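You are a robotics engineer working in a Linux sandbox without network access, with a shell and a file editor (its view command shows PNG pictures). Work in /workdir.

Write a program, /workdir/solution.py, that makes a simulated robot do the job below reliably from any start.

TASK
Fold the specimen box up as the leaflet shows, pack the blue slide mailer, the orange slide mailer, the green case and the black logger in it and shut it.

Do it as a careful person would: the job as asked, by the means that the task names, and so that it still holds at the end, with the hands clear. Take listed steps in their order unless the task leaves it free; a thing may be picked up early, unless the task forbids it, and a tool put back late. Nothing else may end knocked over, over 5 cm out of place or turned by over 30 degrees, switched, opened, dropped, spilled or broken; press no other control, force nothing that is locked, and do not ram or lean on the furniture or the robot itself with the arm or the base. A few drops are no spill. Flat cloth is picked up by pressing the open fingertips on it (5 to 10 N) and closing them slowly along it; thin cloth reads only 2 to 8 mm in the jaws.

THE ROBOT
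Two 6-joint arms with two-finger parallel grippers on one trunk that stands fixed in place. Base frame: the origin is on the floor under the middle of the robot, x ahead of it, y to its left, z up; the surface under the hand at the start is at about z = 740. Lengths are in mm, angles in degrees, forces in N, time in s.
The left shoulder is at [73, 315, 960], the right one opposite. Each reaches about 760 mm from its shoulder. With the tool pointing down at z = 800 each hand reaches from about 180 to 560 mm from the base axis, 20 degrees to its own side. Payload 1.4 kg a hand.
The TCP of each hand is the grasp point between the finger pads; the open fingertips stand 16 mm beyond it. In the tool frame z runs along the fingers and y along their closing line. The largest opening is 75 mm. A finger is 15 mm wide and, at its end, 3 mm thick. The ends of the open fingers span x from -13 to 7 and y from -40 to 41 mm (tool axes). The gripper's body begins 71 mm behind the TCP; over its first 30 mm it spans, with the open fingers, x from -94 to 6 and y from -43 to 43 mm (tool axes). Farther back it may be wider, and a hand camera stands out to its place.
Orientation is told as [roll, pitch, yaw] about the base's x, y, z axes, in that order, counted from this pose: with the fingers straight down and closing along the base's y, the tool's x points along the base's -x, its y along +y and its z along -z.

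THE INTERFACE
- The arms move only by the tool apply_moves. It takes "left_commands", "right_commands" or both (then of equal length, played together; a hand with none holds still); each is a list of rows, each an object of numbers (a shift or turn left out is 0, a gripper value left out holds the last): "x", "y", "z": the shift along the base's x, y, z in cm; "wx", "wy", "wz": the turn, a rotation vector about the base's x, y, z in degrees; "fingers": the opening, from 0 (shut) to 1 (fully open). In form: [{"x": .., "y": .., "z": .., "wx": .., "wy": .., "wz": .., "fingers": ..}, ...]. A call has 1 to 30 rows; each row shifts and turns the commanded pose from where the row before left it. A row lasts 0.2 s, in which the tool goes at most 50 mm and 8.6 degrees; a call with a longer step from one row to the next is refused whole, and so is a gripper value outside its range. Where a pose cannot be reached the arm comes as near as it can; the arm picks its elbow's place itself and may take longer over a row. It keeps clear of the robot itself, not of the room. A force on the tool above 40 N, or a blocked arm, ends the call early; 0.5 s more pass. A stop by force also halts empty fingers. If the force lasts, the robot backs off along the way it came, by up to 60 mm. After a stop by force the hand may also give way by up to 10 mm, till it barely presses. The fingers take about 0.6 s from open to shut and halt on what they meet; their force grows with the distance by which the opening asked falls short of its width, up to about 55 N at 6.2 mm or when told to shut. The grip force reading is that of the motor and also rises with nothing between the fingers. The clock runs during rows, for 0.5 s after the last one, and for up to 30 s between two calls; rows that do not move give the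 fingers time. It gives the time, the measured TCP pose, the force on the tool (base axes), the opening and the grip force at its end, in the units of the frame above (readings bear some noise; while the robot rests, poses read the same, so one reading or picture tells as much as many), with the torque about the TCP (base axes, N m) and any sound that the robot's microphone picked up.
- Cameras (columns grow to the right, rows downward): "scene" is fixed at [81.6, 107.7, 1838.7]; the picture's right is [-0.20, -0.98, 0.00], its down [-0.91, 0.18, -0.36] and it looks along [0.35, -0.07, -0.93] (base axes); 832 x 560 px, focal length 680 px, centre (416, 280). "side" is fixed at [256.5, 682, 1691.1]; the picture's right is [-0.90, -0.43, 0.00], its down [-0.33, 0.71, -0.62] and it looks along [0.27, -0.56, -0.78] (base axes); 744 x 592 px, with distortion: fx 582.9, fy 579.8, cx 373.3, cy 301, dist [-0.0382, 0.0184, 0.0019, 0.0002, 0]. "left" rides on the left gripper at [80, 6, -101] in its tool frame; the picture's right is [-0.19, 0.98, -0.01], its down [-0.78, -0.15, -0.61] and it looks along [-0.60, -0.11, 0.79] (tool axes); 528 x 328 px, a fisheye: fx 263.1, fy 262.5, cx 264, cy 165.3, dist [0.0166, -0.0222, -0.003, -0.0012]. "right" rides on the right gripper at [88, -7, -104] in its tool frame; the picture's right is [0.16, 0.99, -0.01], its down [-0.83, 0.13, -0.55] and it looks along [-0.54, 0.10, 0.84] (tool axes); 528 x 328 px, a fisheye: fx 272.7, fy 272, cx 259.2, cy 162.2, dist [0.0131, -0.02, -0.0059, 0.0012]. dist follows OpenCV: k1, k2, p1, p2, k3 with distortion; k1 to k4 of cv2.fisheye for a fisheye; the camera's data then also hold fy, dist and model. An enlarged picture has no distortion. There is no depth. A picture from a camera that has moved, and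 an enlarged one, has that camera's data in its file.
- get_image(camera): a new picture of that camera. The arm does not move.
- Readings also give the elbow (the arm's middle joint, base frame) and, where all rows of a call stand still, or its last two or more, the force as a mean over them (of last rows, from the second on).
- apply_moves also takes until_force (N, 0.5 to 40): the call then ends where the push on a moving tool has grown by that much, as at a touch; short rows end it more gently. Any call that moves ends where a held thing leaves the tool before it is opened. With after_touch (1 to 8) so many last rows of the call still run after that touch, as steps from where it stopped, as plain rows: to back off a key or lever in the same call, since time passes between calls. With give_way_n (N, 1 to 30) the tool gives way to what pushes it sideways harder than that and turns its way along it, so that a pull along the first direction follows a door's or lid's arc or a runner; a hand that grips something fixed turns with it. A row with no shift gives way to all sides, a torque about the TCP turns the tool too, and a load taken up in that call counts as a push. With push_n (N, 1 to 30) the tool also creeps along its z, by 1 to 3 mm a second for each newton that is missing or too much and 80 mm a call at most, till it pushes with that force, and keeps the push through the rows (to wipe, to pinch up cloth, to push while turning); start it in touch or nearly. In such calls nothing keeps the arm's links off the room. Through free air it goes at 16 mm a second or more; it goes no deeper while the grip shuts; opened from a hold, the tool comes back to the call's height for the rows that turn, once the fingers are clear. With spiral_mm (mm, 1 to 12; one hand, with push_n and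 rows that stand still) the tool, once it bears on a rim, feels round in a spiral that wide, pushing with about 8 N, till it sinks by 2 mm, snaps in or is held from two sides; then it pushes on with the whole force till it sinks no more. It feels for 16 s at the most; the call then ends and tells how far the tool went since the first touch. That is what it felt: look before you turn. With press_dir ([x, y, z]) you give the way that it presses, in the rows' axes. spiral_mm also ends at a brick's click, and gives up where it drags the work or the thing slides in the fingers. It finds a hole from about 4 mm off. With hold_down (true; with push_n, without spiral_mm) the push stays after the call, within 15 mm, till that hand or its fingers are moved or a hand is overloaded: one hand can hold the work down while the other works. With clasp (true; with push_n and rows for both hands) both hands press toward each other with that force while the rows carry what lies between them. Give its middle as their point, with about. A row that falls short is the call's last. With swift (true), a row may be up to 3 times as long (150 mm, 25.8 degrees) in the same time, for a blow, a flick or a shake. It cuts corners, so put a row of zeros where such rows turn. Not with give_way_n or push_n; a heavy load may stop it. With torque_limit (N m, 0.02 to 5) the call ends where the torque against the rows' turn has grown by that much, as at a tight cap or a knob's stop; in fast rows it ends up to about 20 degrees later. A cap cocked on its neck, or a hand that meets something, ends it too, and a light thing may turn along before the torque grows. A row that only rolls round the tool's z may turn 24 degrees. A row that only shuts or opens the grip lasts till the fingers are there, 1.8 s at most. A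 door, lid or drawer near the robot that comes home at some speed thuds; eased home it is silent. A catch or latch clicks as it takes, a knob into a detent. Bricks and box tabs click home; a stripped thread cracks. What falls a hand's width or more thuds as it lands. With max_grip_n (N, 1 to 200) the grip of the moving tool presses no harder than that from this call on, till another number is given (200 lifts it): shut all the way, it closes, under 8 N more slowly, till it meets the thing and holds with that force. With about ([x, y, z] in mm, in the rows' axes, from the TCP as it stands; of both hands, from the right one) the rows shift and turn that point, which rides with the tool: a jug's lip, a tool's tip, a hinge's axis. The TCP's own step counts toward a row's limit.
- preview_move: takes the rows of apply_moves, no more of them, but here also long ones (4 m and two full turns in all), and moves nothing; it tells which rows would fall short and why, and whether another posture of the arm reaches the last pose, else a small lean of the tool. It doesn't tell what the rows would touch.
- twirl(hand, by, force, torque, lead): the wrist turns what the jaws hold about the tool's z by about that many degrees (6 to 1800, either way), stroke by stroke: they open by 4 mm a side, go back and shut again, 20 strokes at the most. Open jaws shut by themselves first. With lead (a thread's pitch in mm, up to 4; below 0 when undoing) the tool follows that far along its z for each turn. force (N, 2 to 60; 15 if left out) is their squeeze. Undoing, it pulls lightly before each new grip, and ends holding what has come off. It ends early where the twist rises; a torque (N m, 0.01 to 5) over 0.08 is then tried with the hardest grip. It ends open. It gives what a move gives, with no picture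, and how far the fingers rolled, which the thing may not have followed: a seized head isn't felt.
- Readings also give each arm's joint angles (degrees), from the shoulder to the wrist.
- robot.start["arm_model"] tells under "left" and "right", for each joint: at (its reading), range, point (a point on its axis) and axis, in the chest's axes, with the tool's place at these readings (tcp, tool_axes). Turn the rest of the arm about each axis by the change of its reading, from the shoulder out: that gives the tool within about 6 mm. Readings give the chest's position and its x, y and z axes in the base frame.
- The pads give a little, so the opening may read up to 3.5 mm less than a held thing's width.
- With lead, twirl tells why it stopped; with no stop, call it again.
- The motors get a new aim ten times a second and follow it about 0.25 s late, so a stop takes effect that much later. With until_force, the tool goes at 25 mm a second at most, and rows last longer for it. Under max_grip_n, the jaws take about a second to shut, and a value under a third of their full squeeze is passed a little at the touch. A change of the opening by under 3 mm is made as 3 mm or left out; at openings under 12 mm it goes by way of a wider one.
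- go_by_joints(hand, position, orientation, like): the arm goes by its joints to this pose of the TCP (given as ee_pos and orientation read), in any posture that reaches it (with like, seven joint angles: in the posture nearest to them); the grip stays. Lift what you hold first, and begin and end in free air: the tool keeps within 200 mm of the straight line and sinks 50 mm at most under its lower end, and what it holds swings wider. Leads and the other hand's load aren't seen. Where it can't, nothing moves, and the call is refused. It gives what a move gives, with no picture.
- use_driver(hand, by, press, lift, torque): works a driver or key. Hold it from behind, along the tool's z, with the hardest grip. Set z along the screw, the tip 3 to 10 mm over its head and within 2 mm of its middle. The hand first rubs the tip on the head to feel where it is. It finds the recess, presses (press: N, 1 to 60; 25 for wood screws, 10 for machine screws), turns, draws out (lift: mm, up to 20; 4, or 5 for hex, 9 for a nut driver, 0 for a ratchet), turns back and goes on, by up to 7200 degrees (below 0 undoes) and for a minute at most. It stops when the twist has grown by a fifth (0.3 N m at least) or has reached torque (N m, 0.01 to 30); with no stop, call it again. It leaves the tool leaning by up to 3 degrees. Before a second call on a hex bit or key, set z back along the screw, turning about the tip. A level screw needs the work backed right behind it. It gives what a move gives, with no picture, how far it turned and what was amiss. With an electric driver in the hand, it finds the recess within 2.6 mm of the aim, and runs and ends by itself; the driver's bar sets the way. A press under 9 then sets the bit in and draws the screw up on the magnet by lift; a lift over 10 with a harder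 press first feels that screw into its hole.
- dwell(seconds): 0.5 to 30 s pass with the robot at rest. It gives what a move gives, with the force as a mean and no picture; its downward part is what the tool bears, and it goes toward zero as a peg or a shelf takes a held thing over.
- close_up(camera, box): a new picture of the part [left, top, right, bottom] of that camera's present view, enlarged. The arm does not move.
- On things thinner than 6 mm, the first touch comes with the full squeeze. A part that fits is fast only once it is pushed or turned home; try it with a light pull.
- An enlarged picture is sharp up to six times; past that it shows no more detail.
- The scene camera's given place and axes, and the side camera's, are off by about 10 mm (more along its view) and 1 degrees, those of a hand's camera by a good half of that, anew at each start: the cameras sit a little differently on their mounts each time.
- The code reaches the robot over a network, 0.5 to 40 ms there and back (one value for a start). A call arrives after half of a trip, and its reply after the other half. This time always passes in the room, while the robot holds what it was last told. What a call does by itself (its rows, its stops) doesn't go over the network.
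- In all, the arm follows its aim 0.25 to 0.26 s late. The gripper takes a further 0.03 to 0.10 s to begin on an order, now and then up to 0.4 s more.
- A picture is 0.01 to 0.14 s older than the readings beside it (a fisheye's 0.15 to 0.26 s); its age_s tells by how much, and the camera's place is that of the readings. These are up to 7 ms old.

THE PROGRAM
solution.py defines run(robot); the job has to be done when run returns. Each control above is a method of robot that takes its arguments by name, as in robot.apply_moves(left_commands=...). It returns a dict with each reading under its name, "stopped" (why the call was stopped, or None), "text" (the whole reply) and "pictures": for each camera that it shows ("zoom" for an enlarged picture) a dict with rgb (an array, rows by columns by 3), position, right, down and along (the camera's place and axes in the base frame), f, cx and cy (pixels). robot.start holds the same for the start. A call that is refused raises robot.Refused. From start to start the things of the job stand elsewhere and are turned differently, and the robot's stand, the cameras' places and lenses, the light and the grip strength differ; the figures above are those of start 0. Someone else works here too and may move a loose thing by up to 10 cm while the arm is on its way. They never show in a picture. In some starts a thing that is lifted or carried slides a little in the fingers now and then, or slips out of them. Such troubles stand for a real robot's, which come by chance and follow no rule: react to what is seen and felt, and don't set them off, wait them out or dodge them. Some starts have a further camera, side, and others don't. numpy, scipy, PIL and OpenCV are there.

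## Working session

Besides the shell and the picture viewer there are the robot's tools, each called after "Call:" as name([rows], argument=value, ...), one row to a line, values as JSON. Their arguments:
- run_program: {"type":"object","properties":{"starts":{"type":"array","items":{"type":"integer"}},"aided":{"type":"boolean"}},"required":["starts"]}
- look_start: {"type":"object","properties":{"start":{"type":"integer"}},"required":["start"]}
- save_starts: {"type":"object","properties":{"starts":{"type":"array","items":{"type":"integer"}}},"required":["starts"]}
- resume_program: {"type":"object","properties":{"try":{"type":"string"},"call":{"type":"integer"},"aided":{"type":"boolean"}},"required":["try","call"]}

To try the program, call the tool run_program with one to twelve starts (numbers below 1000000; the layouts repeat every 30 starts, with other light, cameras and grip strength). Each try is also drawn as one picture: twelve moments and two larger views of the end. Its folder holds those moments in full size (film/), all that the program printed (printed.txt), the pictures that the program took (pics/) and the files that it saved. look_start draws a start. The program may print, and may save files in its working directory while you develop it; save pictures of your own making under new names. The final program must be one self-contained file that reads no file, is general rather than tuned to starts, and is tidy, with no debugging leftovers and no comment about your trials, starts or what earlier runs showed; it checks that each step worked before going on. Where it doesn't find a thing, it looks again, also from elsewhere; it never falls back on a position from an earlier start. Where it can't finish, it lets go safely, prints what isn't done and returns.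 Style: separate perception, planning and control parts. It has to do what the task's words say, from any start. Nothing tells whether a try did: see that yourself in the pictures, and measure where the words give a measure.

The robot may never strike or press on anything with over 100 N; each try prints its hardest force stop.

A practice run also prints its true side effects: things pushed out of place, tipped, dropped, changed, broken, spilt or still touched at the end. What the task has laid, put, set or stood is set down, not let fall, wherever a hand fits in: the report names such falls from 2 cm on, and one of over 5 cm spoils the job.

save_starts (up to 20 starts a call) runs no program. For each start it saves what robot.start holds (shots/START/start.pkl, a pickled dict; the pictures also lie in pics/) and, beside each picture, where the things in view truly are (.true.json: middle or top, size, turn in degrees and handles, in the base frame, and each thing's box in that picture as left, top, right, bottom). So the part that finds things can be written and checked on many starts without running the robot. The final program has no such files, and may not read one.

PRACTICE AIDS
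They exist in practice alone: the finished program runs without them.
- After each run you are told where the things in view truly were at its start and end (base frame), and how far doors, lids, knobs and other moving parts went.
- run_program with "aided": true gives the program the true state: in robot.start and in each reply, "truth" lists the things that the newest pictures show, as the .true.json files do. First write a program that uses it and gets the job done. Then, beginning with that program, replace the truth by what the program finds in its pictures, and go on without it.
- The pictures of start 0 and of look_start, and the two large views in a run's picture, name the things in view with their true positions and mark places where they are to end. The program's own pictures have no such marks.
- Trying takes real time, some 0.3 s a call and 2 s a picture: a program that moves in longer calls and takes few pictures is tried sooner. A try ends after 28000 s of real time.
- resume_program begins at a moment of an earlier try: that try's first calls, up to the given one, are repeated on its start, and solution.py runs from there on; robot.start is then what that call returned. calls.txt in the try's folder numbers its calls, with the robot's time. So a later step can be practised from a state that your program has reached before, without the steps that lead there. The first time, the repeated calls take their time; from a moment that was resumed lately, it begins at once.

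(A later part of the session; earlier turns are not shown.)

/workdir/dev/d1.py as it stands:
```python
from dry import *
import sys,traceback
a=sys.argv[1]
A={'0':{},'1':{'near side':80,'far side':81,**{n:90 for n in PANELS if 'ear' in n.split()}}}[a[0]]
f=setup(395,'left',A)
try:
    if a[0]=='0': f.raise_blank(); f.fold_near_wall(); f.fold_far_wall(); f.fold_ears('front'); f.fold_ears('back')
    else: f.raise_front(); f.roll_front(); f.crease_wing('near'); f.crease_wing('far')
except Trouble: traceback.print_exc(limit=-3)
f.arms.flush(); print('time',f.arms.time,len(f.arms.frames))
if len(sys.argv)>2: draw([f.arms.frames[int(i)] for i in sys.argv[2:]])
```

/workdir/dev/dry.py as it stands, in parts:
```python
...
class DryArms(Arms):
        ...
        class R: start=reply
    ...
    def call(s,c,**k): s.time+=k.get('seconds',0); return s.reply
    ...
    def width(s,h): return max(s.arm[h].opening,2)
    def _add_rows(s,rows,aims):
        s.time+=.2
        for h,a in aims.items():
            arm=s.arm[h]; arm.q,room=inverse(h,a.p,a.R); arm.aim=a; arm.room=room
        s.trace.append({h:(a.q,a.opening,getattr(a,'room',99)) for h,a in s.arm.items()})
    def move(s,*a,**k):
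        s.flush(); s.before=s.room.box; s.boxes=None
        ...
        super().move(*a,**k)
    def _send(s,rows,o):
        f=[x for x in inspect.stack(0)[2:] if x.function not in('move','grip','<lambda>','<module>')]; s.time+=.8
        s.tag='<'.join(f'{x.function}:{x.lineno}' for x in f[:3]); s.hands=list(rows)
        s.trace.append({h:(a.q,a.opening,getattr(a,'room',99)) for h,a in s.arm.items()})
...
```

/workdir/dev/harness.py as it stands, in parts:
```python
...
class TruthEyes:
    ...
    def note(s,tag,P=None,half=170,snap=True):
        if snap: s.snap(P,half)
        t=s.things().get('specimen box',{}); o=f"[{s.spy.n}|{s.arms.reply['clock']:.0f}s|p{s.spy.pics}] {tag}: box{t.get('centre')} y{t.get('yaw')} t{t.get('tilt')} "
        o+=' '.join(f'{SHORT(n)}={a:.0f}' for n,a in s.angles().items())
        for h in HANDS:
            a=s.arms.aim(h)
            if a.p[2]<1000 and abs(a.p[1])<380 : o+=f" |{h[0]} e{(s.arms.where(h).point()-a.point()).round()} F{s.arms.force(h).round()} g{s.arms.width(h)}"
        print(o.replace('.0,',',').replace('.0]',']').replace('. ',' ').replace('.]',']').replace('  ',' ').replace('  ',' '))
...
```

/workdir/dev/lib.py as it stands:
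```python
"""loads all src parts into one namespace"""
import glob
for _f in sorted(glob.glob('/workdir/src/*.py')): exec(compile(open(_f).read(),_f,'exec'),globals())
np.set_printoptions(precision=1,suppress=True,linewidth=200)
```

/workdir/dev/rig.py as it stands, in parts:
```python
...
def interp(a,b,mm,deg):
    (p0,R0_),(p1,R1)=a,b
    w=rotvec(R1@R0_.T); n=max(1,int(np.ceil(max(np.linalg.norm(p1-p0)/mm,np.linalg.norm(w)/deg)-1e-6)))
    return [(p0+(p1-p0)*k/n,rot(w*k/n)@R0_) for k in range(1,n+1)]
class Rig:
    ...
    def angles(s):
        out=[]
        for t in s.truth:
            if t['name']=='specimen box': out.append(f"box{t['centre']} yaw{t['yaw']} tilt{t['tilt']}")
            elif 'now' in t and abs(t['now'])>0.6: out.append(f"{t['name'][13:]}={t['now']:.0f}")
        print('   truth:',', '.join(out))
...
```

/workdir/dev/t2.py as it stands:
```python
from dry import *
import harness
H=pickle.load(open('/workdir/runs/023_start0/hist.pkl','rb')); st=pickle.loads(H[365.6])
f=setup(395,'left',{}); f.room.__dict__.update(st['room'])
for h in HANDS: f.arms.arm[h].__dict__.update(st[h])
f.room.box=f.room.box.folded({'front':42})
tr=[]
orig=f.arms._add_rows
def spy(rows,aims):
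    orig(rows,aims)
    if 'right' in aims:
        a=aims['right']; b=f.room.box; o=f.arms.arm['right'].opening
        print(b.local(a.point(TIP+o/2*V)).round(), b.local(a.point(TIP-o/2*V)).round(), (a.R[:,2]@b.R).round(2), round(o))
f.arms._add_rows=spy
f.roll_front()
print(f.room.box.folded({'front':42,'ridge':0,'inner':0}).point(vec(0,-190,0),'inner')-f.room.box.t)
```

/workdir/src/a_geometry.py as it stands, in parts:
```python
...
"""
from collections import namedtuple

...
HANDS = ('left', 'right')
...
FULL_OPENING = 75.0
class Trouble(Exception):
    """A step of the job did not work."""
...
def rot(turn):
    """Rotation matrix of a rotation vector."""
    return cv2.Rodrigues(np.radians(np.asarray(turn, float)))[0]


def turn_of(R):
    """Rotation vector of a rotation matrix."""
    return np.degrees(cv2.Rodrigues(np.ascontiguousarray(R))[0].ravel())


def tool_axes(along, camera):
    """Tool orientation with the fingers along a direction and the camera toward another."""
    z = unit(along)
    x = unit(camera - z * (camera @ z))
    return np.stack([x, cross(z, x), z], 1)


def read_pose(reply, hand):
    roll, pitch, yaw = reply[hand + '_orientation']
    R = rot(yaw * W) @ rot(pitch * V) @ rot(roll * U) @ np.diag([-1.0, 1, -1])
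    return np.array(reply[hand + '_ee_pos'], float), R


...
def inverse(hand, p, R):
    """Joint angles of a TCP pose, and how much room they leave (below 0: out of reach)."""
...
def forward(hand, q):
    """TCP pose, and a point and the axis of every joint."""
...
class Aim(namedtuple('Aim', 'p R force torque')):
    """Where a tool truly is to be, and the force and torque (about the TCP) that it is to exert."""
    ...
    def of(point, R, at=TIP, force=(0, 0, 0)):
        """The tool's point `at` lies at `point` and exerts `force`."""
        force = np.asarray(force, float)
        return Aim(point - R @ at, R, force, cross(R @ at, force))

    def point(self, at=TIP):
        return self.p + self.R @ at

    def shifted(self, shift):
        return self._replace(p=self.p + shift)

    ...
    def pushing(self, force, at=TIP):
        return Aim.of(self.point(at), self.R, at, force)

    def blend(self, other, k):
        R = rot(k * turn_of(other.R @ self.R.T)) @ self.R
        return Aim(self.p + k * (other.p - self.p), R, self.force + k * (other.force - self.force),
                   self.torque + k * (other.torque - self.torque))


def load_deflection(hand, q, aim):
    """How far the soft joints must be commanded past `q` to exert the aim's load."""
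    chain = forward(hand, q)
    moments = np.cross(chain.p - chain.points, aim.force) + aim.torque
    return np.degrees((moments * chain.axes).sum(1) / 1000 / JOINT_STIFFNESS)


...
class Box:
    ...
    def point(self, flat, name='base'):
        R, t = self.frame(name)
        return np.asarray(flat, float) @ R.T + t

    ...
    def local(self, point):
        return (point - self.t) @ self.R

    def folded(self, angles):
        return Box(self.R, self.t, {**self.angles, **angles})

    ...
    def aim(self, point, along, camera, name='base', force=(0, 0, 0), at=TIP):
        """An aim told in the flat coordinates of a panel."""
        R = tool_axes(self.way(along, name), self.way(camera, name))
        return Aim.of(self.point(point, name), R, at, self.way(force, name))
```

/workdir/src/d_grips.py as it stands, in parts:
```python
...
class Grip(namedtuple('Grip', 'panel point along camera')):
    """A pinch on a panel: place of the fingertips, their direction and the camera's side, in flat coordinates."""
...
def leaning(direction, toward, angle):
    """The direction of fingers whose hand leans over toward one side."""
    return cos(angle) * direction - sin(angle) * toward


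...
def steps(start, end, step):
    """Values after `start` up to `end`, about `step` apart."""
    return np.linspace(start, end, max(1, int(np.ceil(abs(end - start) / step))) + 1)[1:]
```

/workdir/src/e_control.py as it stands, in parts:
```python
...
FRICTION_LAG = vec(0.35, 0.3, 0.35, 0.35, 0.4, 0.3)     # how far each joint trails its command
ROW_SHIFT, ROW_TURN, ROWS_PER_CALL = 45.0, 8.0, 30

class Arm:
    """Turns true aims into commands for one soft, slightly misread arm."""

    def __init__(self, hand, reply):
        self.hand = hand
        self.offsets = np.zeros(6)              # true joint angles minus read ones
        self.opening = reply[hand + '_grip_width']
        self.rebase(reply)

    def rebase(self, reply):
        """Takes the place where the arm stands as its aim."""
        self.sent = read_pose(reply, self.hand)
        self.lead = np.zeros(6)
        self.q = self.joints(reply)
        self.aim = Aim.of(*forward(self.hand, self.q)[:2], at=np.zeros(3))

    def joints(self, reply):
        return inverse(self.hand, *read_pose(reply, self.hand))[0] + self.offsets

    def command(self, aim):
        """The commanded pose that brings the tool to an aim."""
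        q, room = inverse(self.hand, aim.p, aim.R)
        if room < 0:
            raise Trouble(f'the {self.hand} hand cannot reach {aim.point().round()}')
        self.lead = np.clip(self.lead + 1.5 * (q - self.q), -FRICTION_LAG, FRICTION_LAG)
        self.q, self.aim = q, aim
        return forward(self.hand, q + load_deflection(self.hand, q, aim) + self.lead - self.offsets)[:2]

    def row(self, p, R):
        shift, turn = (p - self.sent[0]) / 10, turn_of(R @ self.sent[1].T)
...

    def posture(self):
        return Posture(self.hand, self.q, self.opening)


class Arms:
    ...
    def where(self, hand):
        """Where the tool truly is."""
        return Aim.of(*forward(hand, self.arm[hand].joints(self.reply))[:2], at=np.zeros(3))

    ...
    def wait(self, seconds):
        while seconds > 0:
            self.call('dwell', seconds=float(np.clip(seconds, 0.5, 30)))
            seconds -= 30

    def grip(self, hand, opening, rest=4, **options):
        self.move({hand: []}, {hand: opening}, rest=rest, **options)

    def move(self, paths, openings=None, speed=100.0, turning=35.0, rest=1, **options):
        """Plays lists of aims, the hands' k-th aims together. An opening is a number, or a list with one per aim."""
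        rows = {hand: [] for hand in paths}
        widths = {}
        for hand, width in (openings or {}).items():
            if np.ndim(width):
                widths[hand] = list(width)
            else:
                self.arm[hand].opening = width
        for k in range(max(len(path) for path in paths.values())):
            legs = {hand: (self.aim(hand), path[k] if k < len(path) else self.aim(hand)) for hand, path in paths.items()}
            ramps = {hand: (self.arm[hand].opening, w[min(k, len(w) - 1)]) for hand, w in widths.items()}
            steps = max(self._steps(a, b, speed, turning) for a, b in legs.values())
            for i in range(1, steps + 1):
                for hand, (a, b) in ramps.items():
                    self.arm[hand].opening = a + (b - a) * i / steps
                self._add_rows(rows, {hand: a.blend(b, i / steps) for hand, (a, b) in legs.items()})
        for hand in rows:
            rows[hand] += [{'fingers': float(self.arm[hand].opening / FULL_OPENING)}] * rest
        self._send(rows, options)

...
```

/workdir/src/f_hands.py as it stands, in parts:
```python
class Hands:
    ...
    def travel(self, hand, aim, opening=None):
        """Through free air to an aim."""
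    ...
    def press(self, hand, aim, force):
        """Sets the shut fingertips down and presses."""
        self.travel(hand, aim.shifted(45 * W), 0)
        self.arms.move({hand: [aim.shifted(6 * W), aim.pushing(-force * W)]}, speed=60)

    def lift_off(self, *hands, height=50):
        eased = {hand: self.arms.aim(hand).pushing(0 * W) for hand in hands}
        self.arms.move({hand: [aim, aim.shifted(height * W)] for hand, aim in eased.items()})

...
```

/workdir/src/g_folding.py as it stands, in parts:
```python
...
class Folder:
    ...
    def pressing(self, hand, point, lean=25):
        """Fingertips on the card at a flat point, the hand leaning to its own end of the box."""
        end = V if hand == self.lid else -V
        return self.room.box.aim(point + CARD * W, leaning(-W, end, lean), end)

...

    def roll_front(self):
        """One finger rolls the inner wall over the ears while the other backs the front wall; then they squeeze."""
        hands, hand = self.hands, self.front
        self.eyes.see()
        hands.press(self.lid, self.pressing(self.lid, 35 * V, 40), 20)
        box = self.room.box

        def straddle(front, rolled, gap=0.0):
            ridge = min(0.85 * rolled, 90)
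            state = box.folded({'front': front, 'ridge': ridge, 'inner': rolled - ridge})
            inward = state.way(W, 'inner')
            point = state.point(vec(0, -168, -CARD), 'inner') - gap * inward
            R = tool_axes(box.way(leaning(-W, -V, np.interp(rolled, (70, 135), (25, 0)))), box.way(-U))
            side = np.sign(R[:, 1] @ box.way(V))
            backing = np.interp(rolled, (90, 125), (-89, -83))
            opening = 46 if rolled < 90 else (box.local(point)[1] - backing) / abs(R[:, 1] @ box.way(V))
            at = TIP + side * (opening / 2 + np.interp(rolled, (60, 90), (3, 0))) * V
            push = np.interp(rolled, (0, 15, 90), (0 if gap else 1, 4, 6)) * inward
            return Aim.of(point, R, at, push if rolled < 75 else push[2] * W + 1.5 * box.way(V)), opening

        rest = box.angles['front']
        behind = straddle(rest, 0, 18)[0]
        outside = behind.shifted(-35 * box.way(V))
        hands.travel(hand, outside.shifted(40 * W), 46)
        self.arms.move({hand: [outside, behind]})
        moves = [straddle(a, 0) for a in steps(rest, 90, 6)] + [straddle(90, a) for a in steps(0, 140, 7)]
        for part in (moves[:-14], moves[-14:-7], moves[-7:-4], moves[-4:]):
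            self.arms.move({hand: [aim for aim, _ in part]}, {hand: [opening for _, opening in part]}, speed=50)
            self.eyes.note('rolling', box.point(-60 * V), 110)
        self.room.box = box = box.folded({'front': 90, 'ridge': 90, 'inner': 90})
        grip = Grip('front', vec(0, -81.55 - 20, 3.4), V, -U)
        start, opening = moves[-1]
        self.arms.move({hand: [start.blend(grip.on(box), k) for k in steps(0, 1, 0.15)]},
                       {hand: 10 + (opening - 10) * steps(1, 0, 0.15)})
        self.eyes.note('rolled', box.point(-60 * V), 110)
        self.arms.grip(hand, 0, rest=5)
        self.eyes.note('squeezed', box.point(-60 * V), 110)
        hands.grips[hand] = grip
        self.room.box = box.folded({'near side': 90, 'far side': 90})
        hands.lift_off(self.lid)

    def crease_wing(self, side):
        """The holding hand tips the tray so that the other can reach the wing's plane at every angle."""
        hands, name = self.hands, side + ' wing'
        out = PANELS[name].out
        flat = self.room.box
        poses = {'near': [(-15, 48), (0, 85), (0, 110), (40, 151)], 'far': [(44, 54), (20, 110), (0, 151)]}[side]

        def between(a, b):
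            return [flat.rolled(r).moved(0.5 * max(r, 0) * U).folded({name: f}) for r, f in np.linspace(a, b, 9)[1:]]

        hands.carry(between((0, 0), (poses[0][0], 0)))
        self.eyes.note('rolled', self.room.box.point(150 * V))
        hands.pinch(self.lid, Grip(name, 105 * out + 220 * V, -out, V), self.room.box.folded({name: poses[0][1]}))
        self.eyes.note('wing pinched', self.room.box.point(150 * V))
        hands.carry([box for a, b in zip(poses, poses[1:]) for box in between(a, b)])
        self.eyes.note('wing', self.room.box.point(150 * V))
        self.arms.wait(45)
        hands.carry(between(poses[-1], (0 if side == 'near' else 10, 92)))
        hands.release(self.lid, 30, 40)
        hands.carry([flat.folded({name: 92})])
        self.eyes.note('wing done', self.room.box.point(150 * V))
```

View /workdir/pics/m.png

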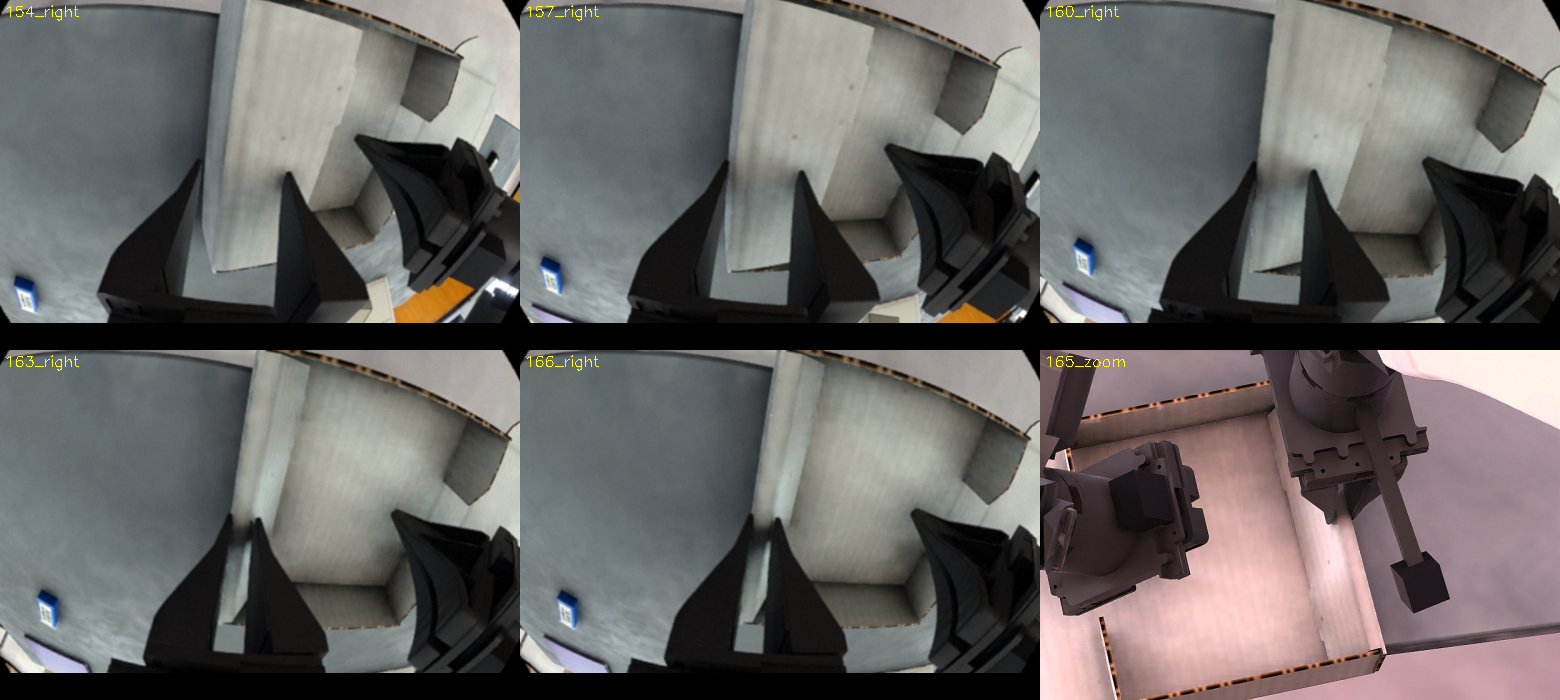

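```bash
cd /workdir; python3 - <<'E'
p='src/g_folding.py'; s=open(p).read()
s=s.replace("ridge = min(0.85 * rolled, 90)","ridge = min(0.86 * rolled, 97)")
s=s.replace("point = state.point(vec(0, -168, -CARD), 'inner') - gap * inward","point = state.point(vec(0, np.interp(rolled, (0, 90), (-172, -178)), -CARD), 'inner') - gap * inward")
s=s.replace("backing = np.interp(rolled, (90, 125), (-89, -83))\n            opening = 46 if rolled < 90 else (box.local(point)[1] - backing) / abs(R[:, 1] @ box.way(V))",
"backing = np.interp(rolled, (90, 125), (-89, -83))\n            opening = 56 if rolled < 90 else (box.local(point)[1] - backing) / abs(R[:, 1] @ box.way(V))")
s=s.replace("outside.shifted(40 * W), 46)","outside.shifted(40 * W), 56)")
s=s.replace("(0 if gap else 1, 4, 6)","(0 if gap else 1, 4, 7)")
s=s.replace("for a in steps(0, 140, 7)]","for a in steps(0, 154, 7)]")
s=s.replace("grip = Grip('front', vec(0, -81.55 - 20, 3.4), V, -U)","grip = Grip('front', vec(0, -81.55 - 12, 3.4), V, -U)")
s=s.replace("start.blend(grip.on(box), k) for k in steps(0, 1, 0.15)","start.blend(grip.on(box, -2 * W), k) for k in steps(0, 1, 0.15)")
open(p,'w').write(s)
E
cd dev; python3 t2.py | awk 'NR%2==0 || /\|/'
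```

```text
[   6. -180.   92.] [   6. -228.   63.] [ 0.   0.5 -0.9] 56
[  -0. -199.   65.] [  -0. -250.   41.] [ 0.   0.4 -0.9] 56
[  -0. -182.   45.] [  -0. -233.   21.] [ 0.   0.4 -0.9] 56
[  -0. -158.   51.] [  -0. -209.   28.] [ 0.   0.4 -0.9] 56
[  -0. -146.   65.] [  -0. -197.   41.] [ 0.   0.4 -0.9] 56
[  -0. -131.   76.] [  -0. -182.   53.] [ 0.   0.4 -0.9] 56
[  -0. -114.   84.] [  -0. -164.   61.] [ 0.   0.4 -0.9] 56
[ -0. -95.  89.] [  -0. -146.   65.] [ 0.   0.4 -0.9] 56
[ -0. -81.  90.] [  -0. -132.   66.] [ 0.   0.4 -0.9] 56
[ -0. -71.  89.] [  -0. -122.   65.] [ 0.   0.4 -0.9] 56
[ -0. -62.  85.] [  -0. -113.   61.] [ 0.   0.4 -0.9] 56
[ -0. -54.  79.] [  -0. -104.   56.] [ 0.   0.4 -0.9] 56
[ -0. -46.  72.] [ -0. -97.  48.] [ 0.   0.4 -0.9] 56
[ -0. -40.  63.] [ -0. -92.  42.] [-0.   0.4 -0.9] 56
[ -0. -36.  53.] [ -0. -89.  37.] [-0.   0.3 -1. ] 55
[ -0. -37.  42.] [ -0. -86.  32.] [-0.   0.2 -1. ] 50
[ -0. -40.  33.] [ -0. -84.  28.] [-0.   0.1 -1. ] 44
6 roll_front:161 | arms -2 crank/crank
[ -0. -49.  22.] [ -0. -83.  22.] [-0.  0. -1.] 34
[ -0. -57.  16.] [ -0. -83.  16.] [-0.  0. -1.] 26
7 roll_front:161 | arms -2 crank/body, r inner -14 body
[ -0. -59.  16.] [ -0. -83.  16.] [-0.  0. -1.] 24
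[ -0. -64.  14.] [ -0. -83.  14.] [-0.  0. -1.] 19
[ -0. -68.  13.] [ -0. -83.  13.] [-0.  0. -1.] 15
[ -0. -73.  12.] [ -0. -83.  12.] [-0.  0. -1.] 10
```

Call:
resume_program(try="023_start0", call=113, aided=true)

```text
start 0: the program ran to its end; ended at 384 s after 16 calls; force stops 0; side effects: referral front is still touched; referral inner is still touched; picture: runs/025_start0/film.png
truly, at the start (base frame, mm): specimen box middle [473.0, -13.0, 741.0], turned -7.0 degrees; blue slide mailer middle [622.0, -324.0, 748.0], turned -24.0 degrees; specimen box inside top [473.0, -11.0, 743.0], turned -7.0 degrees; orange slide mailer middle [668.0, 454.0, 748.0], turned -146.0 degrees; green case middle [535.0, 404.0, 749.0], turned 144.0 degrees; black logger middle [449.0, 414.0, 748.0], turned -19.0 degrees; specimen box inner wall middle [453.0, -176.0, 741.0], turned to -0.0 degrees (shut 90.0, open 0.0); specimen box wall top middle [456.0, -148.0, 741.0], turned to -0.0 degrees (shut 90.0, open 0.0); specimen box left front ear middle [344.0, -105.0, 741.0], turned to -0.0 degrees (shut 90.0, open 0.0); specimen box front wall middle [460.0, -119.0, 741.0], turned to -0.0 degrees (shut 90.0, open 0.0); specimen box right front ear middle [576.0, -133.0, 741.0], turned to -0.0 degrees (shut 90.0, open 0.0)
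truly, at the end (base frame, mm): specimen box middle [398.0, -2.0, 742.0], turned 0.0 degrees; blue slide mailer middle [622.0, -324.0, 748.0], turned -24.0 degrees; specimen box inside top [398.0, 0.0, 744.0], turned 0.0 degrees; orange slide mailer middle [668.0, 454.0, 748.0], turned -146.0 degrees; green case middle [535.0, 404.0, 749.0], turned 144.0 degrees; black logger middle [449.0, 414.0, 748.0], turned -19.0 degrees; specimen box wall top middle [398.0, -79.0, 794.0], turned to 97.0 degrees (shut 90.0, open 0.0); specimen box inner wall middle [398.0, -60.0, 774.0], turned to 43.0 degrees (shut 90.0, open 0.0); specimen box front wall middle [398.0, -83.0, 769.0], turned to 90.5 degrees (shut 90.0, open 0.0); specimen box back wall middle [398.0, 106.0, 742.0], turned to 1.2 degrees (shut 90.0, open 0.0); specimen box right front ear middle [460.0, -79.0, 768.0], turned to 92.3 degrees (shut 90.0, open 0.0); specimen box left front ear middle [336.0, -78.0, 768.0], turned to 92.3 degrees (shut 90.0, open 0.0); specimen box right back ear middle [461.0, 77.0, 767.0], turned to 90.0 degrees (shut 90.0, open 0.0); specimen box left back ear middle [336.0, 77.0, 767.0], turned to 89.4 degrees (shut 90.0, open 0.0); specimen box right side middle [489.0, -2.0, 768.0], turned to 90.5 degrees (shut 90.0, open 0.0); specimen box left side middle [307.0, -1.0, 768.0], turned to 90.5 degrees (shut 90.0, open 0.0)
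truly, parts that move: specimen box inner wall turns from 90 (shut) to 0 (open) degrees: -0 at the start, -0 to 43 on the way, 43 at the end; specimen box wall top turns from 90 (shut) to 0 (open) degrees: -0 at the start, -0 to 98.2 on the way, 97 at the end; specimen box left front ear turns from 90 (shut) to 0 (open) degrees: -0 at the start, -0 to 94.2 on the way, 92.3 at the end; specimen box front wall turns from 90 (shut) to 0 (open) degrees: -0 at the start, -0 to 90.7 on the way, 90.5 at the end; specimen box right front ear turns from 90 (shut) to 0 (open) degrees: -0 at the start, -0 to 94.2 on the way, 92.3 at the end; specimen box left back ear turns from 90 (shut) to 0 (open) degrees: 89.4 at the start, 89.4 to 89.4 on the way, 89.4 at the end; specimen box left side turns from 90 (shut) to 0 (open) degrees: 86 at the start, 85.9 to 90.5 on the way, 90.5 at the end; specimen box back wall turns from 90 (shut) to 0 (open) degrees: 0.6 at the start, 0.6 to 1.2 on the way, 1.2 at the end
```

```bash
cd /workdir; dev/o
```

```text
== before f.roll_front(): call 113
[119|378s|p1] rolling: box[399, 1, 741] y0.0 t0 front=91 ridge=43 inner=13 fs=87 ffe=94 fbe=90 ns=86 nfe=94 nbe=89 |l e[-4 8 -1] F[-1 1 21] g0.0 |r e[0 -1 -3] F[-1 -2 2] g56.0
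[122|381s|p3] rolling: box[399, 1, 741] y0.0 t0 front=91 ridge=89 inner=18 fs=89 ffe=94 fbe=90 ns=89 nfe=94 nbe=89 |l e[-4 8 -1] F[-2 1 23] g0.0 |r e[-1 -3 -3] F[0 0 4] g49.8
[125|382s|p5] rolling: box[399, 1, 741] y0.0 t0 front=91 ridge=98 inner=24 fs=90 ffe=93 fbe=90 ns=90 nfe=93 nbe=89 |l e[-4 8 -1] F[-2 0 21] g0.0 |r e[-1 0 0] F[0 -2 6] g40.2
Traceback (most recent call last):
 File "<string>", line 1, in <module>
 File "/workdir/src/g_folding.py", line 161, in roll_front
 self.arms.move({hand: [aim for aim, _ in part]}, {hand: [opening for _, opening in part]}, speed=50)
 ~~~~~~~~~~~~~~^^^^^^^^^^^^^^^^^^^^^^^^^^^^^^^^^^^^^^^^^^^^^^^^^^^^^^^^^^^^^^^^^^^^^^^^^^^^^^^^^^^^^^
 File "/workdir/src/e_control.py", line 99, in move
 self._send(rows, options)
 ~~~~~~~~~~^^^^^^^^^^^^^^^
 File "/workdir/src/e_control.py", line 126, in _send
 raise Trouble('a move ended early: ' + (reply['stopped'] or 'out of reach'))
lib.Trouble: a move ended early: stopped in row 5 (right hand): the held thing left the tool; the commanded pose is now the measured one
[128|384s|p7] failed: box[398, -2, 742] y0.0 t1 front=90 ridge=97 inner=43 fs=90 ffe=92 fbe=90 ns=90 nfe=92 nbe=89 |l e[1 -1 5] F[0 0 -1] g0.0 |r e[0 0 0] F[1 2 0] g27.8
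```

```bash
cd /workdir; python3 - <<'E'
p='src/e_control.py'; s=open(p).read()
a=s.index('    def rebase(self, reply):'); b=s.index('    def joints(self')
s=s[:a]+'''    def rebase(self, reply):
        """Takes the place where the arm stands as its aim."""
        self.sent = read_pose(reply, self.hand)
        self.lead = np.zeros(6)
        self.q = self.joints(reply)
        self.aim = Aim.of(*forward(self.hand, self.q)[:2], at=np.zeros(3))

'''+s[b:]
a=s.index('    def command(self, aim):'); b=s.index('    def posture(self)')
s=s[:a]+'''    def command(self, aim):
        """The commanded pose and opening that bring the tool to an aim."""
        q, room = inverse(self.hand, aim.p, aim.R)
        if room < 0:
            raise Trouble(f'the {self.hand} hand cannot reach {aim.point().round()}')
        self.lead = np.clip(self.lead + 1.5 * (q - self.q), -FRICTION_LAG, FRICTION_LAG)
        self.q, self.aim = q, aim
        return Command(*forward(self.hand, q + load_deflection(self.hand, q, aim) + self.lead - self.offsets)[:2], self.opening)

'''+s[b:]
s=s.replace('''

class Arm:''','''Command = namedtuple('Command', 'p R opening')


class Dropped(Trouble):
    """A held thing left the fingers."""


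class Arm:''',1)
a=s.index('    def move(self, paths')
s=s[:a]+'''    def move(self, paths, openings=None, speed=100.0, turning=35.0, rest=1, laden=False, **options):
        """Plays lists of aims, the hands' k-th aims together. An opening is a number, or a list with one per aim.

        Card that slides off a finger is no reason to stop; with `laden`, a thing that leaves the fingers is.
        """
        before = {hand: dict(vars(self.arm[hand])) for hand in paths}
        try:
            plan = self._plan(paths, openings or {}, speed, turning)
        except Trouble:
            for hand, state in before.items():
                vars(self.arm[hand]).update(state)
            raise
        still = plan[-1] if plan else {hand: Command(*self.arm[hand].sent, self.arm[hand].opening) for hand in paths}
        self._play(plan + [still] * rest, laden, options)

    def _plan(self, paths, openings, speed, turning):
        plan, widths = [], {}
        for hand, width in openings.items():
            if np.ndim(width):
                widths[hand] = list(width)
            else:
                self.arm[hand].opening = width
        for k in range(max(len(path) for path in paths.values())):
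            legs = {hand: (self.aim(hand), path[k] if k < len(path) else self.aim(hand)) for hand, path in paths.items()}
            ramps = {hand: (self.arm[hand].opening, w[min(k, len(w) - 1)]) for hand, w in widths.items()}
            count = max(self._rows_needed(a, b, speed, turning) for a, b in legs.values())
            for part in np.arange(1, count + 1) / count:
                for hand, (a, b) in ramps.items():
                    self.arm[hand].opening = a + (b - a) * part
                plan.append(self._commands({hand: a.blend(b, part) for hand, (a, b) in legs.items()}))
        return plan

    def _commands(self, aims):
        return {hand: self.arm[hand].command(aim) for hand, aim in aims.items()}

    @staticmethod
    def _rows_needed(a, b, speed, turning):
        seconds = max(np.linalg.norm(b.point() - a.point()) / speed, np.linalg.norm(turn_of(b.R @ a.R.T)) / turning,
                      np.linalg.norm(b.force - a.force) / 15)
        return max(1, int(np.ceil(seconds / 0.2 - 0.1)))

    def _short_rows(self, plan):
        """The plan with steps put in wherever one is too long for a row."""
        short, last = [], {hand: self.arm[hand].sent for hand in plan[0]}
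        for commands in plan:
            legs = {hand: (c.p - last[hand][0], turn_of(c.R @ last[hand][1].T)) for hand, c in commands.items()}
            count = int(max(max(np.linalg.norm(shift) / ROW_SHIFT, np.linalg.norm(turn) / ROW_TURN)
                            for shift, turn in legs.values())) + 1
            for part in np.arange(1, count + 1) / count:
                short.append({hand: Command(last[hand][0] + part * shift, rot(part * turn) @ last[hand][1], commands[hand].opening)
                              for hand, (shift, turn) in legs.items()})
            last = commands
        return short

    def _row(self, hand, command):
        p, R = self.arm[hand].sent
        self.arm[hand].sent = command[:2]
        values = (*(command.p - p) / 10, *turn_of(command.R @ R.T), np.clip(command.opening / FULL_OPENING, 0, 1))
        return dict(zip(('x', 'y', 'z', 'wx', 'wy', 'wz', 'fingers'), map(float, values)))

    def _play(self, plan, laden, options):
        while plan:
            plan = self._short_rows(plan)
            part, hands = plan[:ROWS_PER_CALL], list(plan[0])
            rows = {hand + '_commands': [self._row(hand, commands[hand]) for commands in part] for hand in hands}
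            reply = self.call('apply_moves', **rows, **options)
            stop = reply['stopped'] or ''
            if 'held thing left' in stop and not laden:
                idle = {hand: Command(*arm.sent, arm.opening) for hand, arm in self.arm.items()}
                row = re.search(r'row (\\d+)', stop)
                done = min(int(row.group(1)) if row else len(part), len(plan) - 1)
                plan = [{**idle, **commands} for commands in plan[done:]]
                for hand, arm in self.arm.items():
                    arm.sent = read_pose(reply, hand)
            elif stop or 'out of reach' in reply['text']:
                for hand in HANDS if stop else hands:
                    self.arm[hand].rebase(reply)
                raise (Dropped if 'held thing left' in stop else Trouble)('a move ended early: ' + (stop or 'out of reach'))
            else:
                plan = plan[ROWS_PER_CALL:]
'''
open(p,'w').write(s)
p='src/a_geometry.py'; s=open(p).read()
s=s.replace('from collections import namedtuple','import re\nfrom collections import namedtuple')
open(p,'w').write(s)
p='dev/dry.py'; s=open(p).read()
s=s.replace('def _add_rows(s,rows,aims):','def _commands(s,aims):').replace('''s.trace.append({h:(a.q,a.opening,getattr(a,'room',99)) for h,a in s.arm.items()})
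    def move''','''s.trace.append({h:(a.q,a.opening,getattr(a,'room',99)) for h,a in s.arm.items()}); return aims
    def move''').replace('def _send(s,rows,o):','def _play(s,plan,l,o):\n        rows=plan[0]')
open(p,'w').write(s)
E
sed -n 1,16p src/e_control.py; cd dev; python3 d1.py 1
```

```text
# ======================================================================================
# Control
# ======================================================================================

FRICTION_LAG = vec(0.35, 0.3, 0.35, 0.35, 0.4, 0.3)     # how far each joint trails its command
ROW_SHIFT, ROW_TURN, ROWS_PER_CALL = 45.0, 8.0, 30
Command = namedtuple('Command', 'p R opening')


class Dropped(Trouble):
    """A held thing left the fingers."""


class Arm:
    """Turns true aims into commands for one soft, slightly misread arm."""

23 roll_front:161 | arms -2 crank/crank
24 roll_front:161 | arms -2 crank/body, r inner -19 body
28 carry:51<crease_wing:185 | l near back ear -0 fing
32 carry:51<crease_wing:189 | l far wing -5 body
time 197.19999999999973 46
```

Call:
resume_program(try="023_start0", call=113, aided=true)

```text
start 0: the program ran to its end; ended at 392 s after 24 calls; force stops 0; side effects: referral front is still touched; referral inner is still touched; picture: runs/026_start0/film.png
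truly, at the start (base frame, mm): specimen box middle [473.0, -13.0, 741.0], turned -7.0 degrees; blue slide mailer middle [622.0, -324.0, 748.0], turned -24.0 degrees; specimen box inside top [473.0, -11.0, 743.0], turned -7.0 degrees; orange slide mailer middle [668.0, 454.0, 748.0], turned -146.0 degrees; green case middle [535.0, 404.0, 749.0], turned 144.0 degrees; black logger middle [449.0, 414.0, 748.0], turned -19.0 degrees; specimen box inner wall middle [453.0, -176.0, 741.0], turned to -0.0 degrees (shut 90.0, open 0.0); specimen box wall top middle [456.0, -148.0, 741.0], turned to -0.0 degrees (shut 90.0, open 0.0); specimen box left front ear middle [344.0, -105.0, 741.0], turned to -0.0 degrees (shut 90.0, open 0.0); specimen box front wall middle [460.0, -119.0, 741.0], turned to -0.0 degrees (shut 90.0, open 0.0); specimen box right front ear middle [576.0, -133.0, 741.0], turned to -0.0 degrees (shut 90.0, open 0.0)
truly, at the end (base frame, mm): specimen box middle [398.0, -1.0, 741.0], turned 0.0 degrees; blue slide mailer middle [622.0, -324.0, 748.0], turned -24.0 degrees; specimen box inside top [398.0, 1.0, 743.0], turned 0.0 degrees; orange slide mailer middle [668.0, 454.0, 748.0], turned -146.0 degrees; green case middle [535.0, 404.0, 749.0], turned 144.0 degrees; black logger middle [449.0, 414.0, 748.0], turned -19.0 degrees; specimen box wall top middle [398.0, -79.0, 793.0], turned to 86.3 degrees (shut 90.0, open 0.0); specimen box inner wall middle [398.0, -69.0, 769.0], turned to 77.3 degrees (shut 90.0, open 0.0); specimen box front wall middle [398.0, -83.0, 767.0], turned to 89.2 degrees (shut 90.0, open 0.0); specimen box right front ear middle [460.0, -79.0, 767.0], turned to 90.2 degrees (shut 90.0, open 0.0); specimen box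 left front ear middle [335.0, -79.0, 767.0], turned to 90.2 degrees (shut 90.0, open 0.0); specimen box right back ear middle [461.0, 77.0, 767.0], turned to 90.0 degrees (shut 90.0, open 0.0); specimen box left back ear middle [335.0, 78.0, 767.0], turned to 89.4 degrees (shut 90.0, open 0.0); specimen box back wall middle [398.0, 107.0, 742.0], turned to 0.8 degrees (shut 90.0, open 0.0); specimen box right side middle [490.0, -1.0, 767.0], turned to 88.9 degrees (shut 90.0, open 0.0); specimen box left side middle [306.0, 0.0, 767.0], turned to 88.9 degrees (shut 90.0, open 0.0)
truly, parts that move: specimen box inner wall turns from 90 (shut) to 0 (open) degrees: -0 at the start, -0 to 77.3 on the way, 77.3 at the end; specimen box wall top turns from 90 (shut) to 0 (open) degrees: -0 at the start, -0 to 98.2 on the way, 86.3 at the end; specimen box left front ear turns from 90 (shut) to 0 (open) degrees: -0 at the start, -0 to 94.3 on the way, 90.2 at the end; specimen box front wall turns from 90 (shut) to 0 (open) degrees: -0 at the start, -0 to 90.6 on the way, 89.2 at the end; specimen box right front ear turns from 90 (shut) to 0 (open) degrees: -0 at the start, -0 to 94.2 on the way, 90.2 at the end; specimen box left back ear turns from 90 (shut) to 0 (open) degrees: 89.4 at the start, 89.4 to 89.4 on the way, 89.4 at the end; specimen box left side turns from 90 (shut) to 0 (open) degrees: 86 at the start, 85.9 to 90.5 on the way, 88.9 at the end; specimen box back wall turns from 90 (shut) to 0 (open) degrees: 0.6 at the start, 0.6 to 0.8 on the way, 0.8 at the end
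```

```bash
cd /workdir; dev/o
```

```text
== before f.roll_front(): call 113
[119|378s|p1] rolling: box[399, 1, 741] y0.0 t0 front=91 ridge=41 inner=13 fs=87 ffe=94 fbe=90 ns=86 nfe=93 nbe=89 |l e[-3 8 -1] F[-1 1 22] g0.0 |r e[0 -1 -3] F[-2 -2 3] g56.0
[122|381s|p3] rolling: box[399, 1, 741] y0.0 t0 front=91 ridge=88 inner=18 fs=89 ffe=94 fbe=90 ns=89 nfe=94 nbe=89 |l e[-3 8 -1] F[-2 2 23] g0.0 |r e[-1 -4 -2] F[0 -1 4] g49.8
[125|382s|p5] rolling: box[399, 1, 741] y0.0 t0 front=91 ridge=98 inner=24 fs=90 ffe=93 fbe=90 ns=90 nfe=93 nbe=89 |l e[-3 8 -1] F[0 0 22] g0.0 |r e[0 0 1] F[-1 0 6] g40.0
[129|386s|p7] rolling: box[398, -1, 741] y0.0 t0 front=90 ridge=98 inner=49 fs=90 ffe=92 fbe=90 ns=90 nfe=92 nbe=89 |l e[-2 7 -2] F[-2 1 25] g0.0 |r e[-1 -2 6] F[-1 -1 6] g26.0
[132|388s|p9] rolled: box[398, -1, 741] y0.0 t0 front=89 ridge=89 inner=73 fs=89 ffe=90 fbe=90 ns=89 nfe=90 nbe=89 |l e[-2 8 -2] F[-1 2 25] g0.0 |r e[0 1 9] F[-2 -3 7] g17.6
[135|389s|p11] squeezed: box[398, -1, 741] y0.0 t0 front=89 ridge=88 inner=75 fs=89 ffe=90 fbe=90 ns=89 nfe=90 nbe=89 |l e[-2 8 -2] F[-2 2 26] g0.0 |r e[0 1 9] F[-2 -3 4] g17.2
== end: call 137
```

```bash
cd /workdir; python3 - <<'E'
p='src/g_folding.py'; s=open(p).read()
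s=s.replace("self.pressing(self.lid, 35 * V, 40)","self.pressing(self.lid, 68 * V, 42)")
s=s.replace("(-172, -178)","(-172, -180)")
s=s.replace("np.interp(rolled, (70, 135), (25, 0))","np.interp(rolled, (70, 147), (25, -10))")
s=s.replace("backing = np.interp(rolled, (90, 125), (-89, -83))","backing = np.interp(rolled, (90, 115, 125, 147), (-89, -83, -83, -89))")
s=s.replace("push[2] * W + 1.5 * box.way(V))","push[2] * W + np.interp(rolled, (95, 115), (1.5, 4)) * box.way(V))")
s=s.replace("-81.55 - 12, 3.4","-81.55 - 11, 3.4")
s=s.replace('''        self.eyes.note('squeezed', box.point(-60 * V), 110)
''','''        self.eyes.note('squeezed', box.point(-60 * V), 110)
        for _ in range(3):
            self.arms.wait(4)
            self.eyes.note('squeezed', box.point(-60 * V), 110)
''')
open(p,'w').write(s)
E
cd dev; python3 d1.py 1
```

```text
24 roll_front:161 | r inner -16 body
25 roll_front:166 | r ridge -0 fing
26 roll_front:169 | r ridge -1 fing
27 lift_off:30<roll_front:176 | r ridge -1 fing
28 carry:51<crease_wing:188 | r ridge -1 fing
29 travel:17<pinch:43<crease_wing:190 | r ridge -1 fing
30 pinch:44<crease_wing:190 | r ridge -1 fing
31 pinch:45<crease_wing:190 | r ridge -1 fing
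32 carry:51<crease_wing:192 | l far wing -5 body, r ridge -1 fing
33 carry:51<crease_wing:195 | r ridge -1 fing
34 release:73<crease_wing:196 | r ridge -1 fing
35 release:74<crease_wing:196 | r ridge -1 fing
36 carry:51<crease_wing:197 | r ridge -1 fing
37 carry:51<crease_wing:188 | r ridge -1 fing
38 travel:17<pinch:43<crease_wing:190 | r ridge -1 fing
39 pinch:44<crease_wing:190 | r ridge -1 fing
40 pinch:45<crease_wing:190 | r ridge -1 fing
41 carry:51<crease_wing:192 | r ridge -1 fing
42 carry:51<crease_wing:195 | r ridge -1 fing
43 release:73<crease_wing:196 | r ridge -1 fing
44 release:74<crease_wing:196 | r ridge -1 fing
45 carry:51<crease_wing:197 | r ridge -1 fing
time 205.59999999999965 46
```

Call:
resume_program(try="023_start0", call=113, aided=true)

```text
start 0: the program ran to its end; ended at 405 s after 32 calls; force stops 0; side effects: referral front is still touched; referral inner is still touched; picture: runs/027_start0/film.png
truly, at the start (base frame, mm): specimen box middle [473.0, -13.0, 741.0], turned -7.0 degrees; blue slide mailer middle [622.0, -324.0, 748.0], turned -24.0 degrees; specimen box inside top [473.0, -11.0, 743.0], turned -7.0 degrees; orange slide mailer middle [668.0, 454.0, 748.0], turned -146.0 degrees; green case middle [535.0, 404.0, 749.0], turned 144.0 degrees; black logger middle [449.0, 414.0, 748.0], turned -19.0 degrees; specimen box inner wall middle [453.0, -176.0, 741.0], turned to -0.0 degrees (shut 90.0, open 0.0); specimen box wall top middle [456.0, -148.0, 741.0], turned to -0.0 degrees (shut 90.0, open 0.0); specimen box left front ear middle [344.0, -105.0, 741.0], turned to -0.0 degrees (shut 90.0, open 0.0); specimen box front wall middle [460.0, -119.0, 741.0], turned to -0.0 degrees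 (shut 90.0, open 0.0); specimen box right front ear middle [576.0, -133.0, 741.0], turned to -0.0 degrees (shut 90.0, open 0.0)
truly, at the end (base frame, mm): specimen box middle [399.0, 1.0, 741.0], turned 0.0 degrees; blue slide mailer middle [622.0, -324.0, 748.0], turned -24.0 degrees; specimen box inside top [399.0, 2.0, 743.0], turned 0.0 degrees; orange slide mailer middle [668.0, 454.0, 748.0], turned -146.0 degrees; green case middle [535.0, 404.0, 749.0], turned 144.0 degrees; black logger middle [449.0, 414.0, 748.0], turned -19.0 degrees; specimen box wall top middle [399.0, -77.0, 793.0], turned to 73.8 degrees (shut 90.0, open 0.0); specimen box inner wall middle [399.0, -70.0, 769.0], turned to 96.2 degrees (shut 90.0, open 0.0); specimen box front wall middle [399.0, -81.0, 767.0], turned to 90.1 degrees (shut 90.0, open 0.0); specimen box right front ear middle [462.0, -78.0, 768.0], turned to 89.8 degrees (shut 90.0, open 0.0); specimen box left front ear middle [336.0, -77.0, 768.0], turned to 89.9 degrees (shut 90.0, open 0.0); specimen box back wall middle [399.0, 108.0, 742.0], turned to 1.2 degrees (shut 90.0, open 0.0); specimen box right back ear middle [463.0, 79.0, 768.0], turned to 90.0 degrees (shut 90.0, open 0.0); specimen box left back ear middle [335.0, 79.0, 768.0], turned to 89.4 degrees (shut 90.0, open 0.0); specimen box right side middle [491.0, 1.0, 767.0], turned to 88.6 degrees (shut 90.0, open 0.0); specimen box left side middle [307.0, 1.0, 767.0], turned to 88.5 degrees (shut 90.0, open 0.0)
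truly, parts that move: specimen box inner wall turns from 90 (shut) to 0 (open) degrees: -0 at the start, -0 to 96.2 on the way, 96.2 at the end; specimen box wall top turns from 90 (shut) to 0 (open) degrees: -0 at the start, -0 to 95.6 on the way, 73.8 at the end; specimen box left front ear turns from 90 (shut) to 0 (open) degrees: -0 at the start, -0 to 96.9 on the way, 89.9 at the end; specimen box front wall turns from 90 (shut) to 0 (open) degrees: -0 at the start, -0 to 90.7 on the way, 90.1 at the end; specimen box right front ear turns from 90 (shut) to 0 (open) degrees: -0 at the start, -0 to 96.2 on the way, 89.8 at the end; specimen box left back ear turns from 90 (shut) to 0 (open) degrees: 89.4 at the start, 89.4 to 89.4 on the way, 89.4 at the end; specimen box left side turns from 90 (shut) to 0 (open) degrees: 86 at the start, 86 to 90.2 on the way, 88.5 at the end; specimen box back wall turns from 90 (shut) to 0 (open) degrees: 0.6 at the start, 0.6 to 1.2 on the way, 1.2 at the end
```

```bash
cd /workdir; dev/o
```

```text
== before f.roll_front(): call 113
[119|378s|p1] rolling: box[399, 1, 741] y0.0 t0 front=91 ridge=41 inner=13 fs=87 ffe=96 fbe=90 nfe=95 nbe=89 |l e[-3 7 -1] F[0 0 22] g0.0 |r e[-1 -4 -4] F[-1 -3 3] g56.0
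[122|381s|p3] rolling: box[399, 1, 741] y0.0 t0 front=91 ridge=80 inner=24 fs=88 ffe=96 fbe=90 ns=89 nfe=97 nbe=89 |l e[-3 7 -1] F[-1 2 21] g0.0 |r e[0 2 -2] F[0 -2 4] g49.6
[125|382s|p5] rolling: box[399, 1, 741] y0.0 t0 front=91 ridge=92 inner=25 fs=90 ffe=94 fbe=90 ns=90 nfe=94 nbe=89 |l e[-3 7 -1] F[-2 1 22] g0.0 |r e[0 2 4] F[-1 -3 6] g42.4
[128|384s|p7] rolling: box[399, 1, 741] y0.0 t0 front=91 ridge=96 inner=38 fs=90 ffe=93 fbe=90 ns=90 nfe=93 nbe=89 |l e[-3 7 -1] F[-1 2 22] g0.0 |r e[0 6 12] F[-1 -2 7] g35.2
[131|387s|p9] rolled: box[399, 1, 741] y0.0 t0 front=89 ridge=85 inner=80 fs=89 ffe=90 fbe=90 ns=89 nfe=90 nbe=89 |l e[-3 7 -1] F[0 2 22] g0.0 |r e[1 2 17] F[-1 -3 8] g14.6
[134|388s|p11] squeezed: box[399, 1, 741] y0.0 t0 front=89 ridge=83 inner=83 fs=89 ffe=90 fbe=90 ns=89 nfe=90 nbe=89 |l e[-3 7 -1] F[0 3 21] g0.0 |r e[0 2 17] F[-1 -4 11] g14.0
[137|393s|p13] squeezed: box[399, 1, 741] y0.0 t0 front=89 ridge=80 inner=86 fs=89 ffe=90 fbe=90 ns=89 nfe=90 nbe=89 |l e[-3 7 -1] F[-1 2 22] g0.0 |r e[1 1 17] F[-1 -2 13] g13.6
[140|398s|p15] squeezed: box[399, 1, 741] y0.0 t0 front=90 ridge=78 inner=90 fs=89 ffe=90 fbe=90 ns=89 nfe=90 nbe=89 |l e[-3 7 -1] F[0 2 22] g0.0 |r e[1 1 17] F[-1 -2 13] g13.0
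[143|402s|p17] squeezed: box[399, 1, 741] y0.0 t0 front=90 ridge=75 inner=94 fs=89 ffe=90 fbe=90 ns=89 nfe=90 nbe=89 |l e[-3 7 -1] F[0 2 22] g0.0 |r e[1 1 17] F[-1 -4 14] g12.4
== end: call 145
```

```bash
cd /workdir; python3 - <<'E'
p='src/e_control.py'; s=open(p).read()
s=s.replace('''    def move(self, paths''','''    def insist(self, hand, way, most, tolerance=2.0):
        """Pushes harder along a direction, by `most` at the most, till the fingertips are at their aim."""
        aim, extra = self.aim(hand), 0.0
        for _ in range(6):
            short = (aim.point() - self.where(hand).point()) @ way
            if short < tolerance or extra >= most:
                break
            extra = min(extra + 0.5 + 0.3 * short, most)
            self.move({hand: [aim.pushing(aim.force + extra * way)]})
        return extra

    def move(self, paths''',1)
open(p,'w').write(s)
p='src/g_folding.py'; s=open(p).read()
a=s.index('    def roll_front(self):'); b=s.index('    def crease_wing')
s=s[:a]+'''    def roll_front(self):
        """One finger rolls the inner wall over the ears while the other backs the front wall; then they squeeze."""
        hands, hand = self.hands, self.front
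        self.eyes.see()
        hands.press(self.lid, self.pressing(self.lid, 55 * V, 42), 20)
        box = self.room.box

        def straddle(front, rolled, gap=0.0, extra=0.0):
            ridge = min(0.82 * rolled, 97)
            state = box.folded({'front': front, 'ridge': ridge, 'inner': rolled - ridge})
            inward = state.way(W, 'inner')
            point = state.point(vec(0, np.interp(rolled, (0, 90), (-172, -180)), -CARD), 'inner') - gap * inward
            R = tool_axes(box.way(leaning(-W, -V, np.interp(rolled, (70, 140), (25, 2)))), box.way(-U))
            across = R[:, 1] @ box.way(V)
            backing = np.interp(rolled, (90, 115), (-89, -83))
            opening = 56 if rolled < 90 else (box.local(point)[1] - backing) / abs(across)
            at = TIP + np.sign(across) * (opening / 2 + np.interp(rolled, (60, 90), (3, 0))) * V
            push = np.interp(rolled, (0, 15, 90), (0 if gap else 1, 4, 6)) * inward
            if rolled > 75:
                push = box.way(vec(0, np.interp(rolled, (95, 115), (1.5, 3)), -np.interp(rolled, (95, 125), (6, 8)) - extra))
            return Aim.of(point, R, at, push), opening

        def play(moves):
            self.arms.move({hand: [aim for aim, _ in moves]}, {hand: [opening for _, opening in moves]}, speed=50)

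        rest = box.angles['front']
        behind = straddle(rest, 0, 18)[0]
        outside = behind.shifted(-35 * box.way(V))
        hands.travel(hand, outside.shifted(40 * W), 56)
        self.arms.move({hand: [outside, behind]})
        play([straddle(a, 0) for a in steps(rest, 90, 6)] + [straddle(90, a) for a in steps(0, 112, 7)])
        extra = 0.0
        for rolled in (124, 134, 144, 154):
            play([straddle(90, rolled, extra=extra)])
            extra += self.arms.insist(hand, -W, 10 - extra)
            self.eyes.note(f'rolling {extra}', box.point(-60 * V), 110)
        self.room.box = box = box.folded({'front': 90, 'ridge': 90, 'inner': 90})
        grip = Grip('front', vec(0, -81.55 - 12, 3.4), V, -U)
        start, opening = self.arms.aim(hand), self.arms.arm[hand].opening
        self.arms.move({hand: [start.blend(grip.on(box), k) for k in steps(0, 1, 0.15)]},
                       {hand: 10 + (opening - 10) * steps(1, 0, 0.15)})
        self.eyes.note('rolled', box.point(-60 * V), 110)
        self.arms.grip(hand, 0, rest=5)
        for _ in range(4):
            self.eyes.note('squeezed', box.point(-60 * V), 110)
            self.arms.wait(4)
        hands.grips[hand] = grip
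        self.room.box = box.folded({'near side': 90, 'far side': 90})
        hands.lift_off(self.lid)

'''+s[b:]
open(p,'w').write(s)
E
cd dev; python3 d1.py 1 | grep roll_
```

```text
(no output)
```

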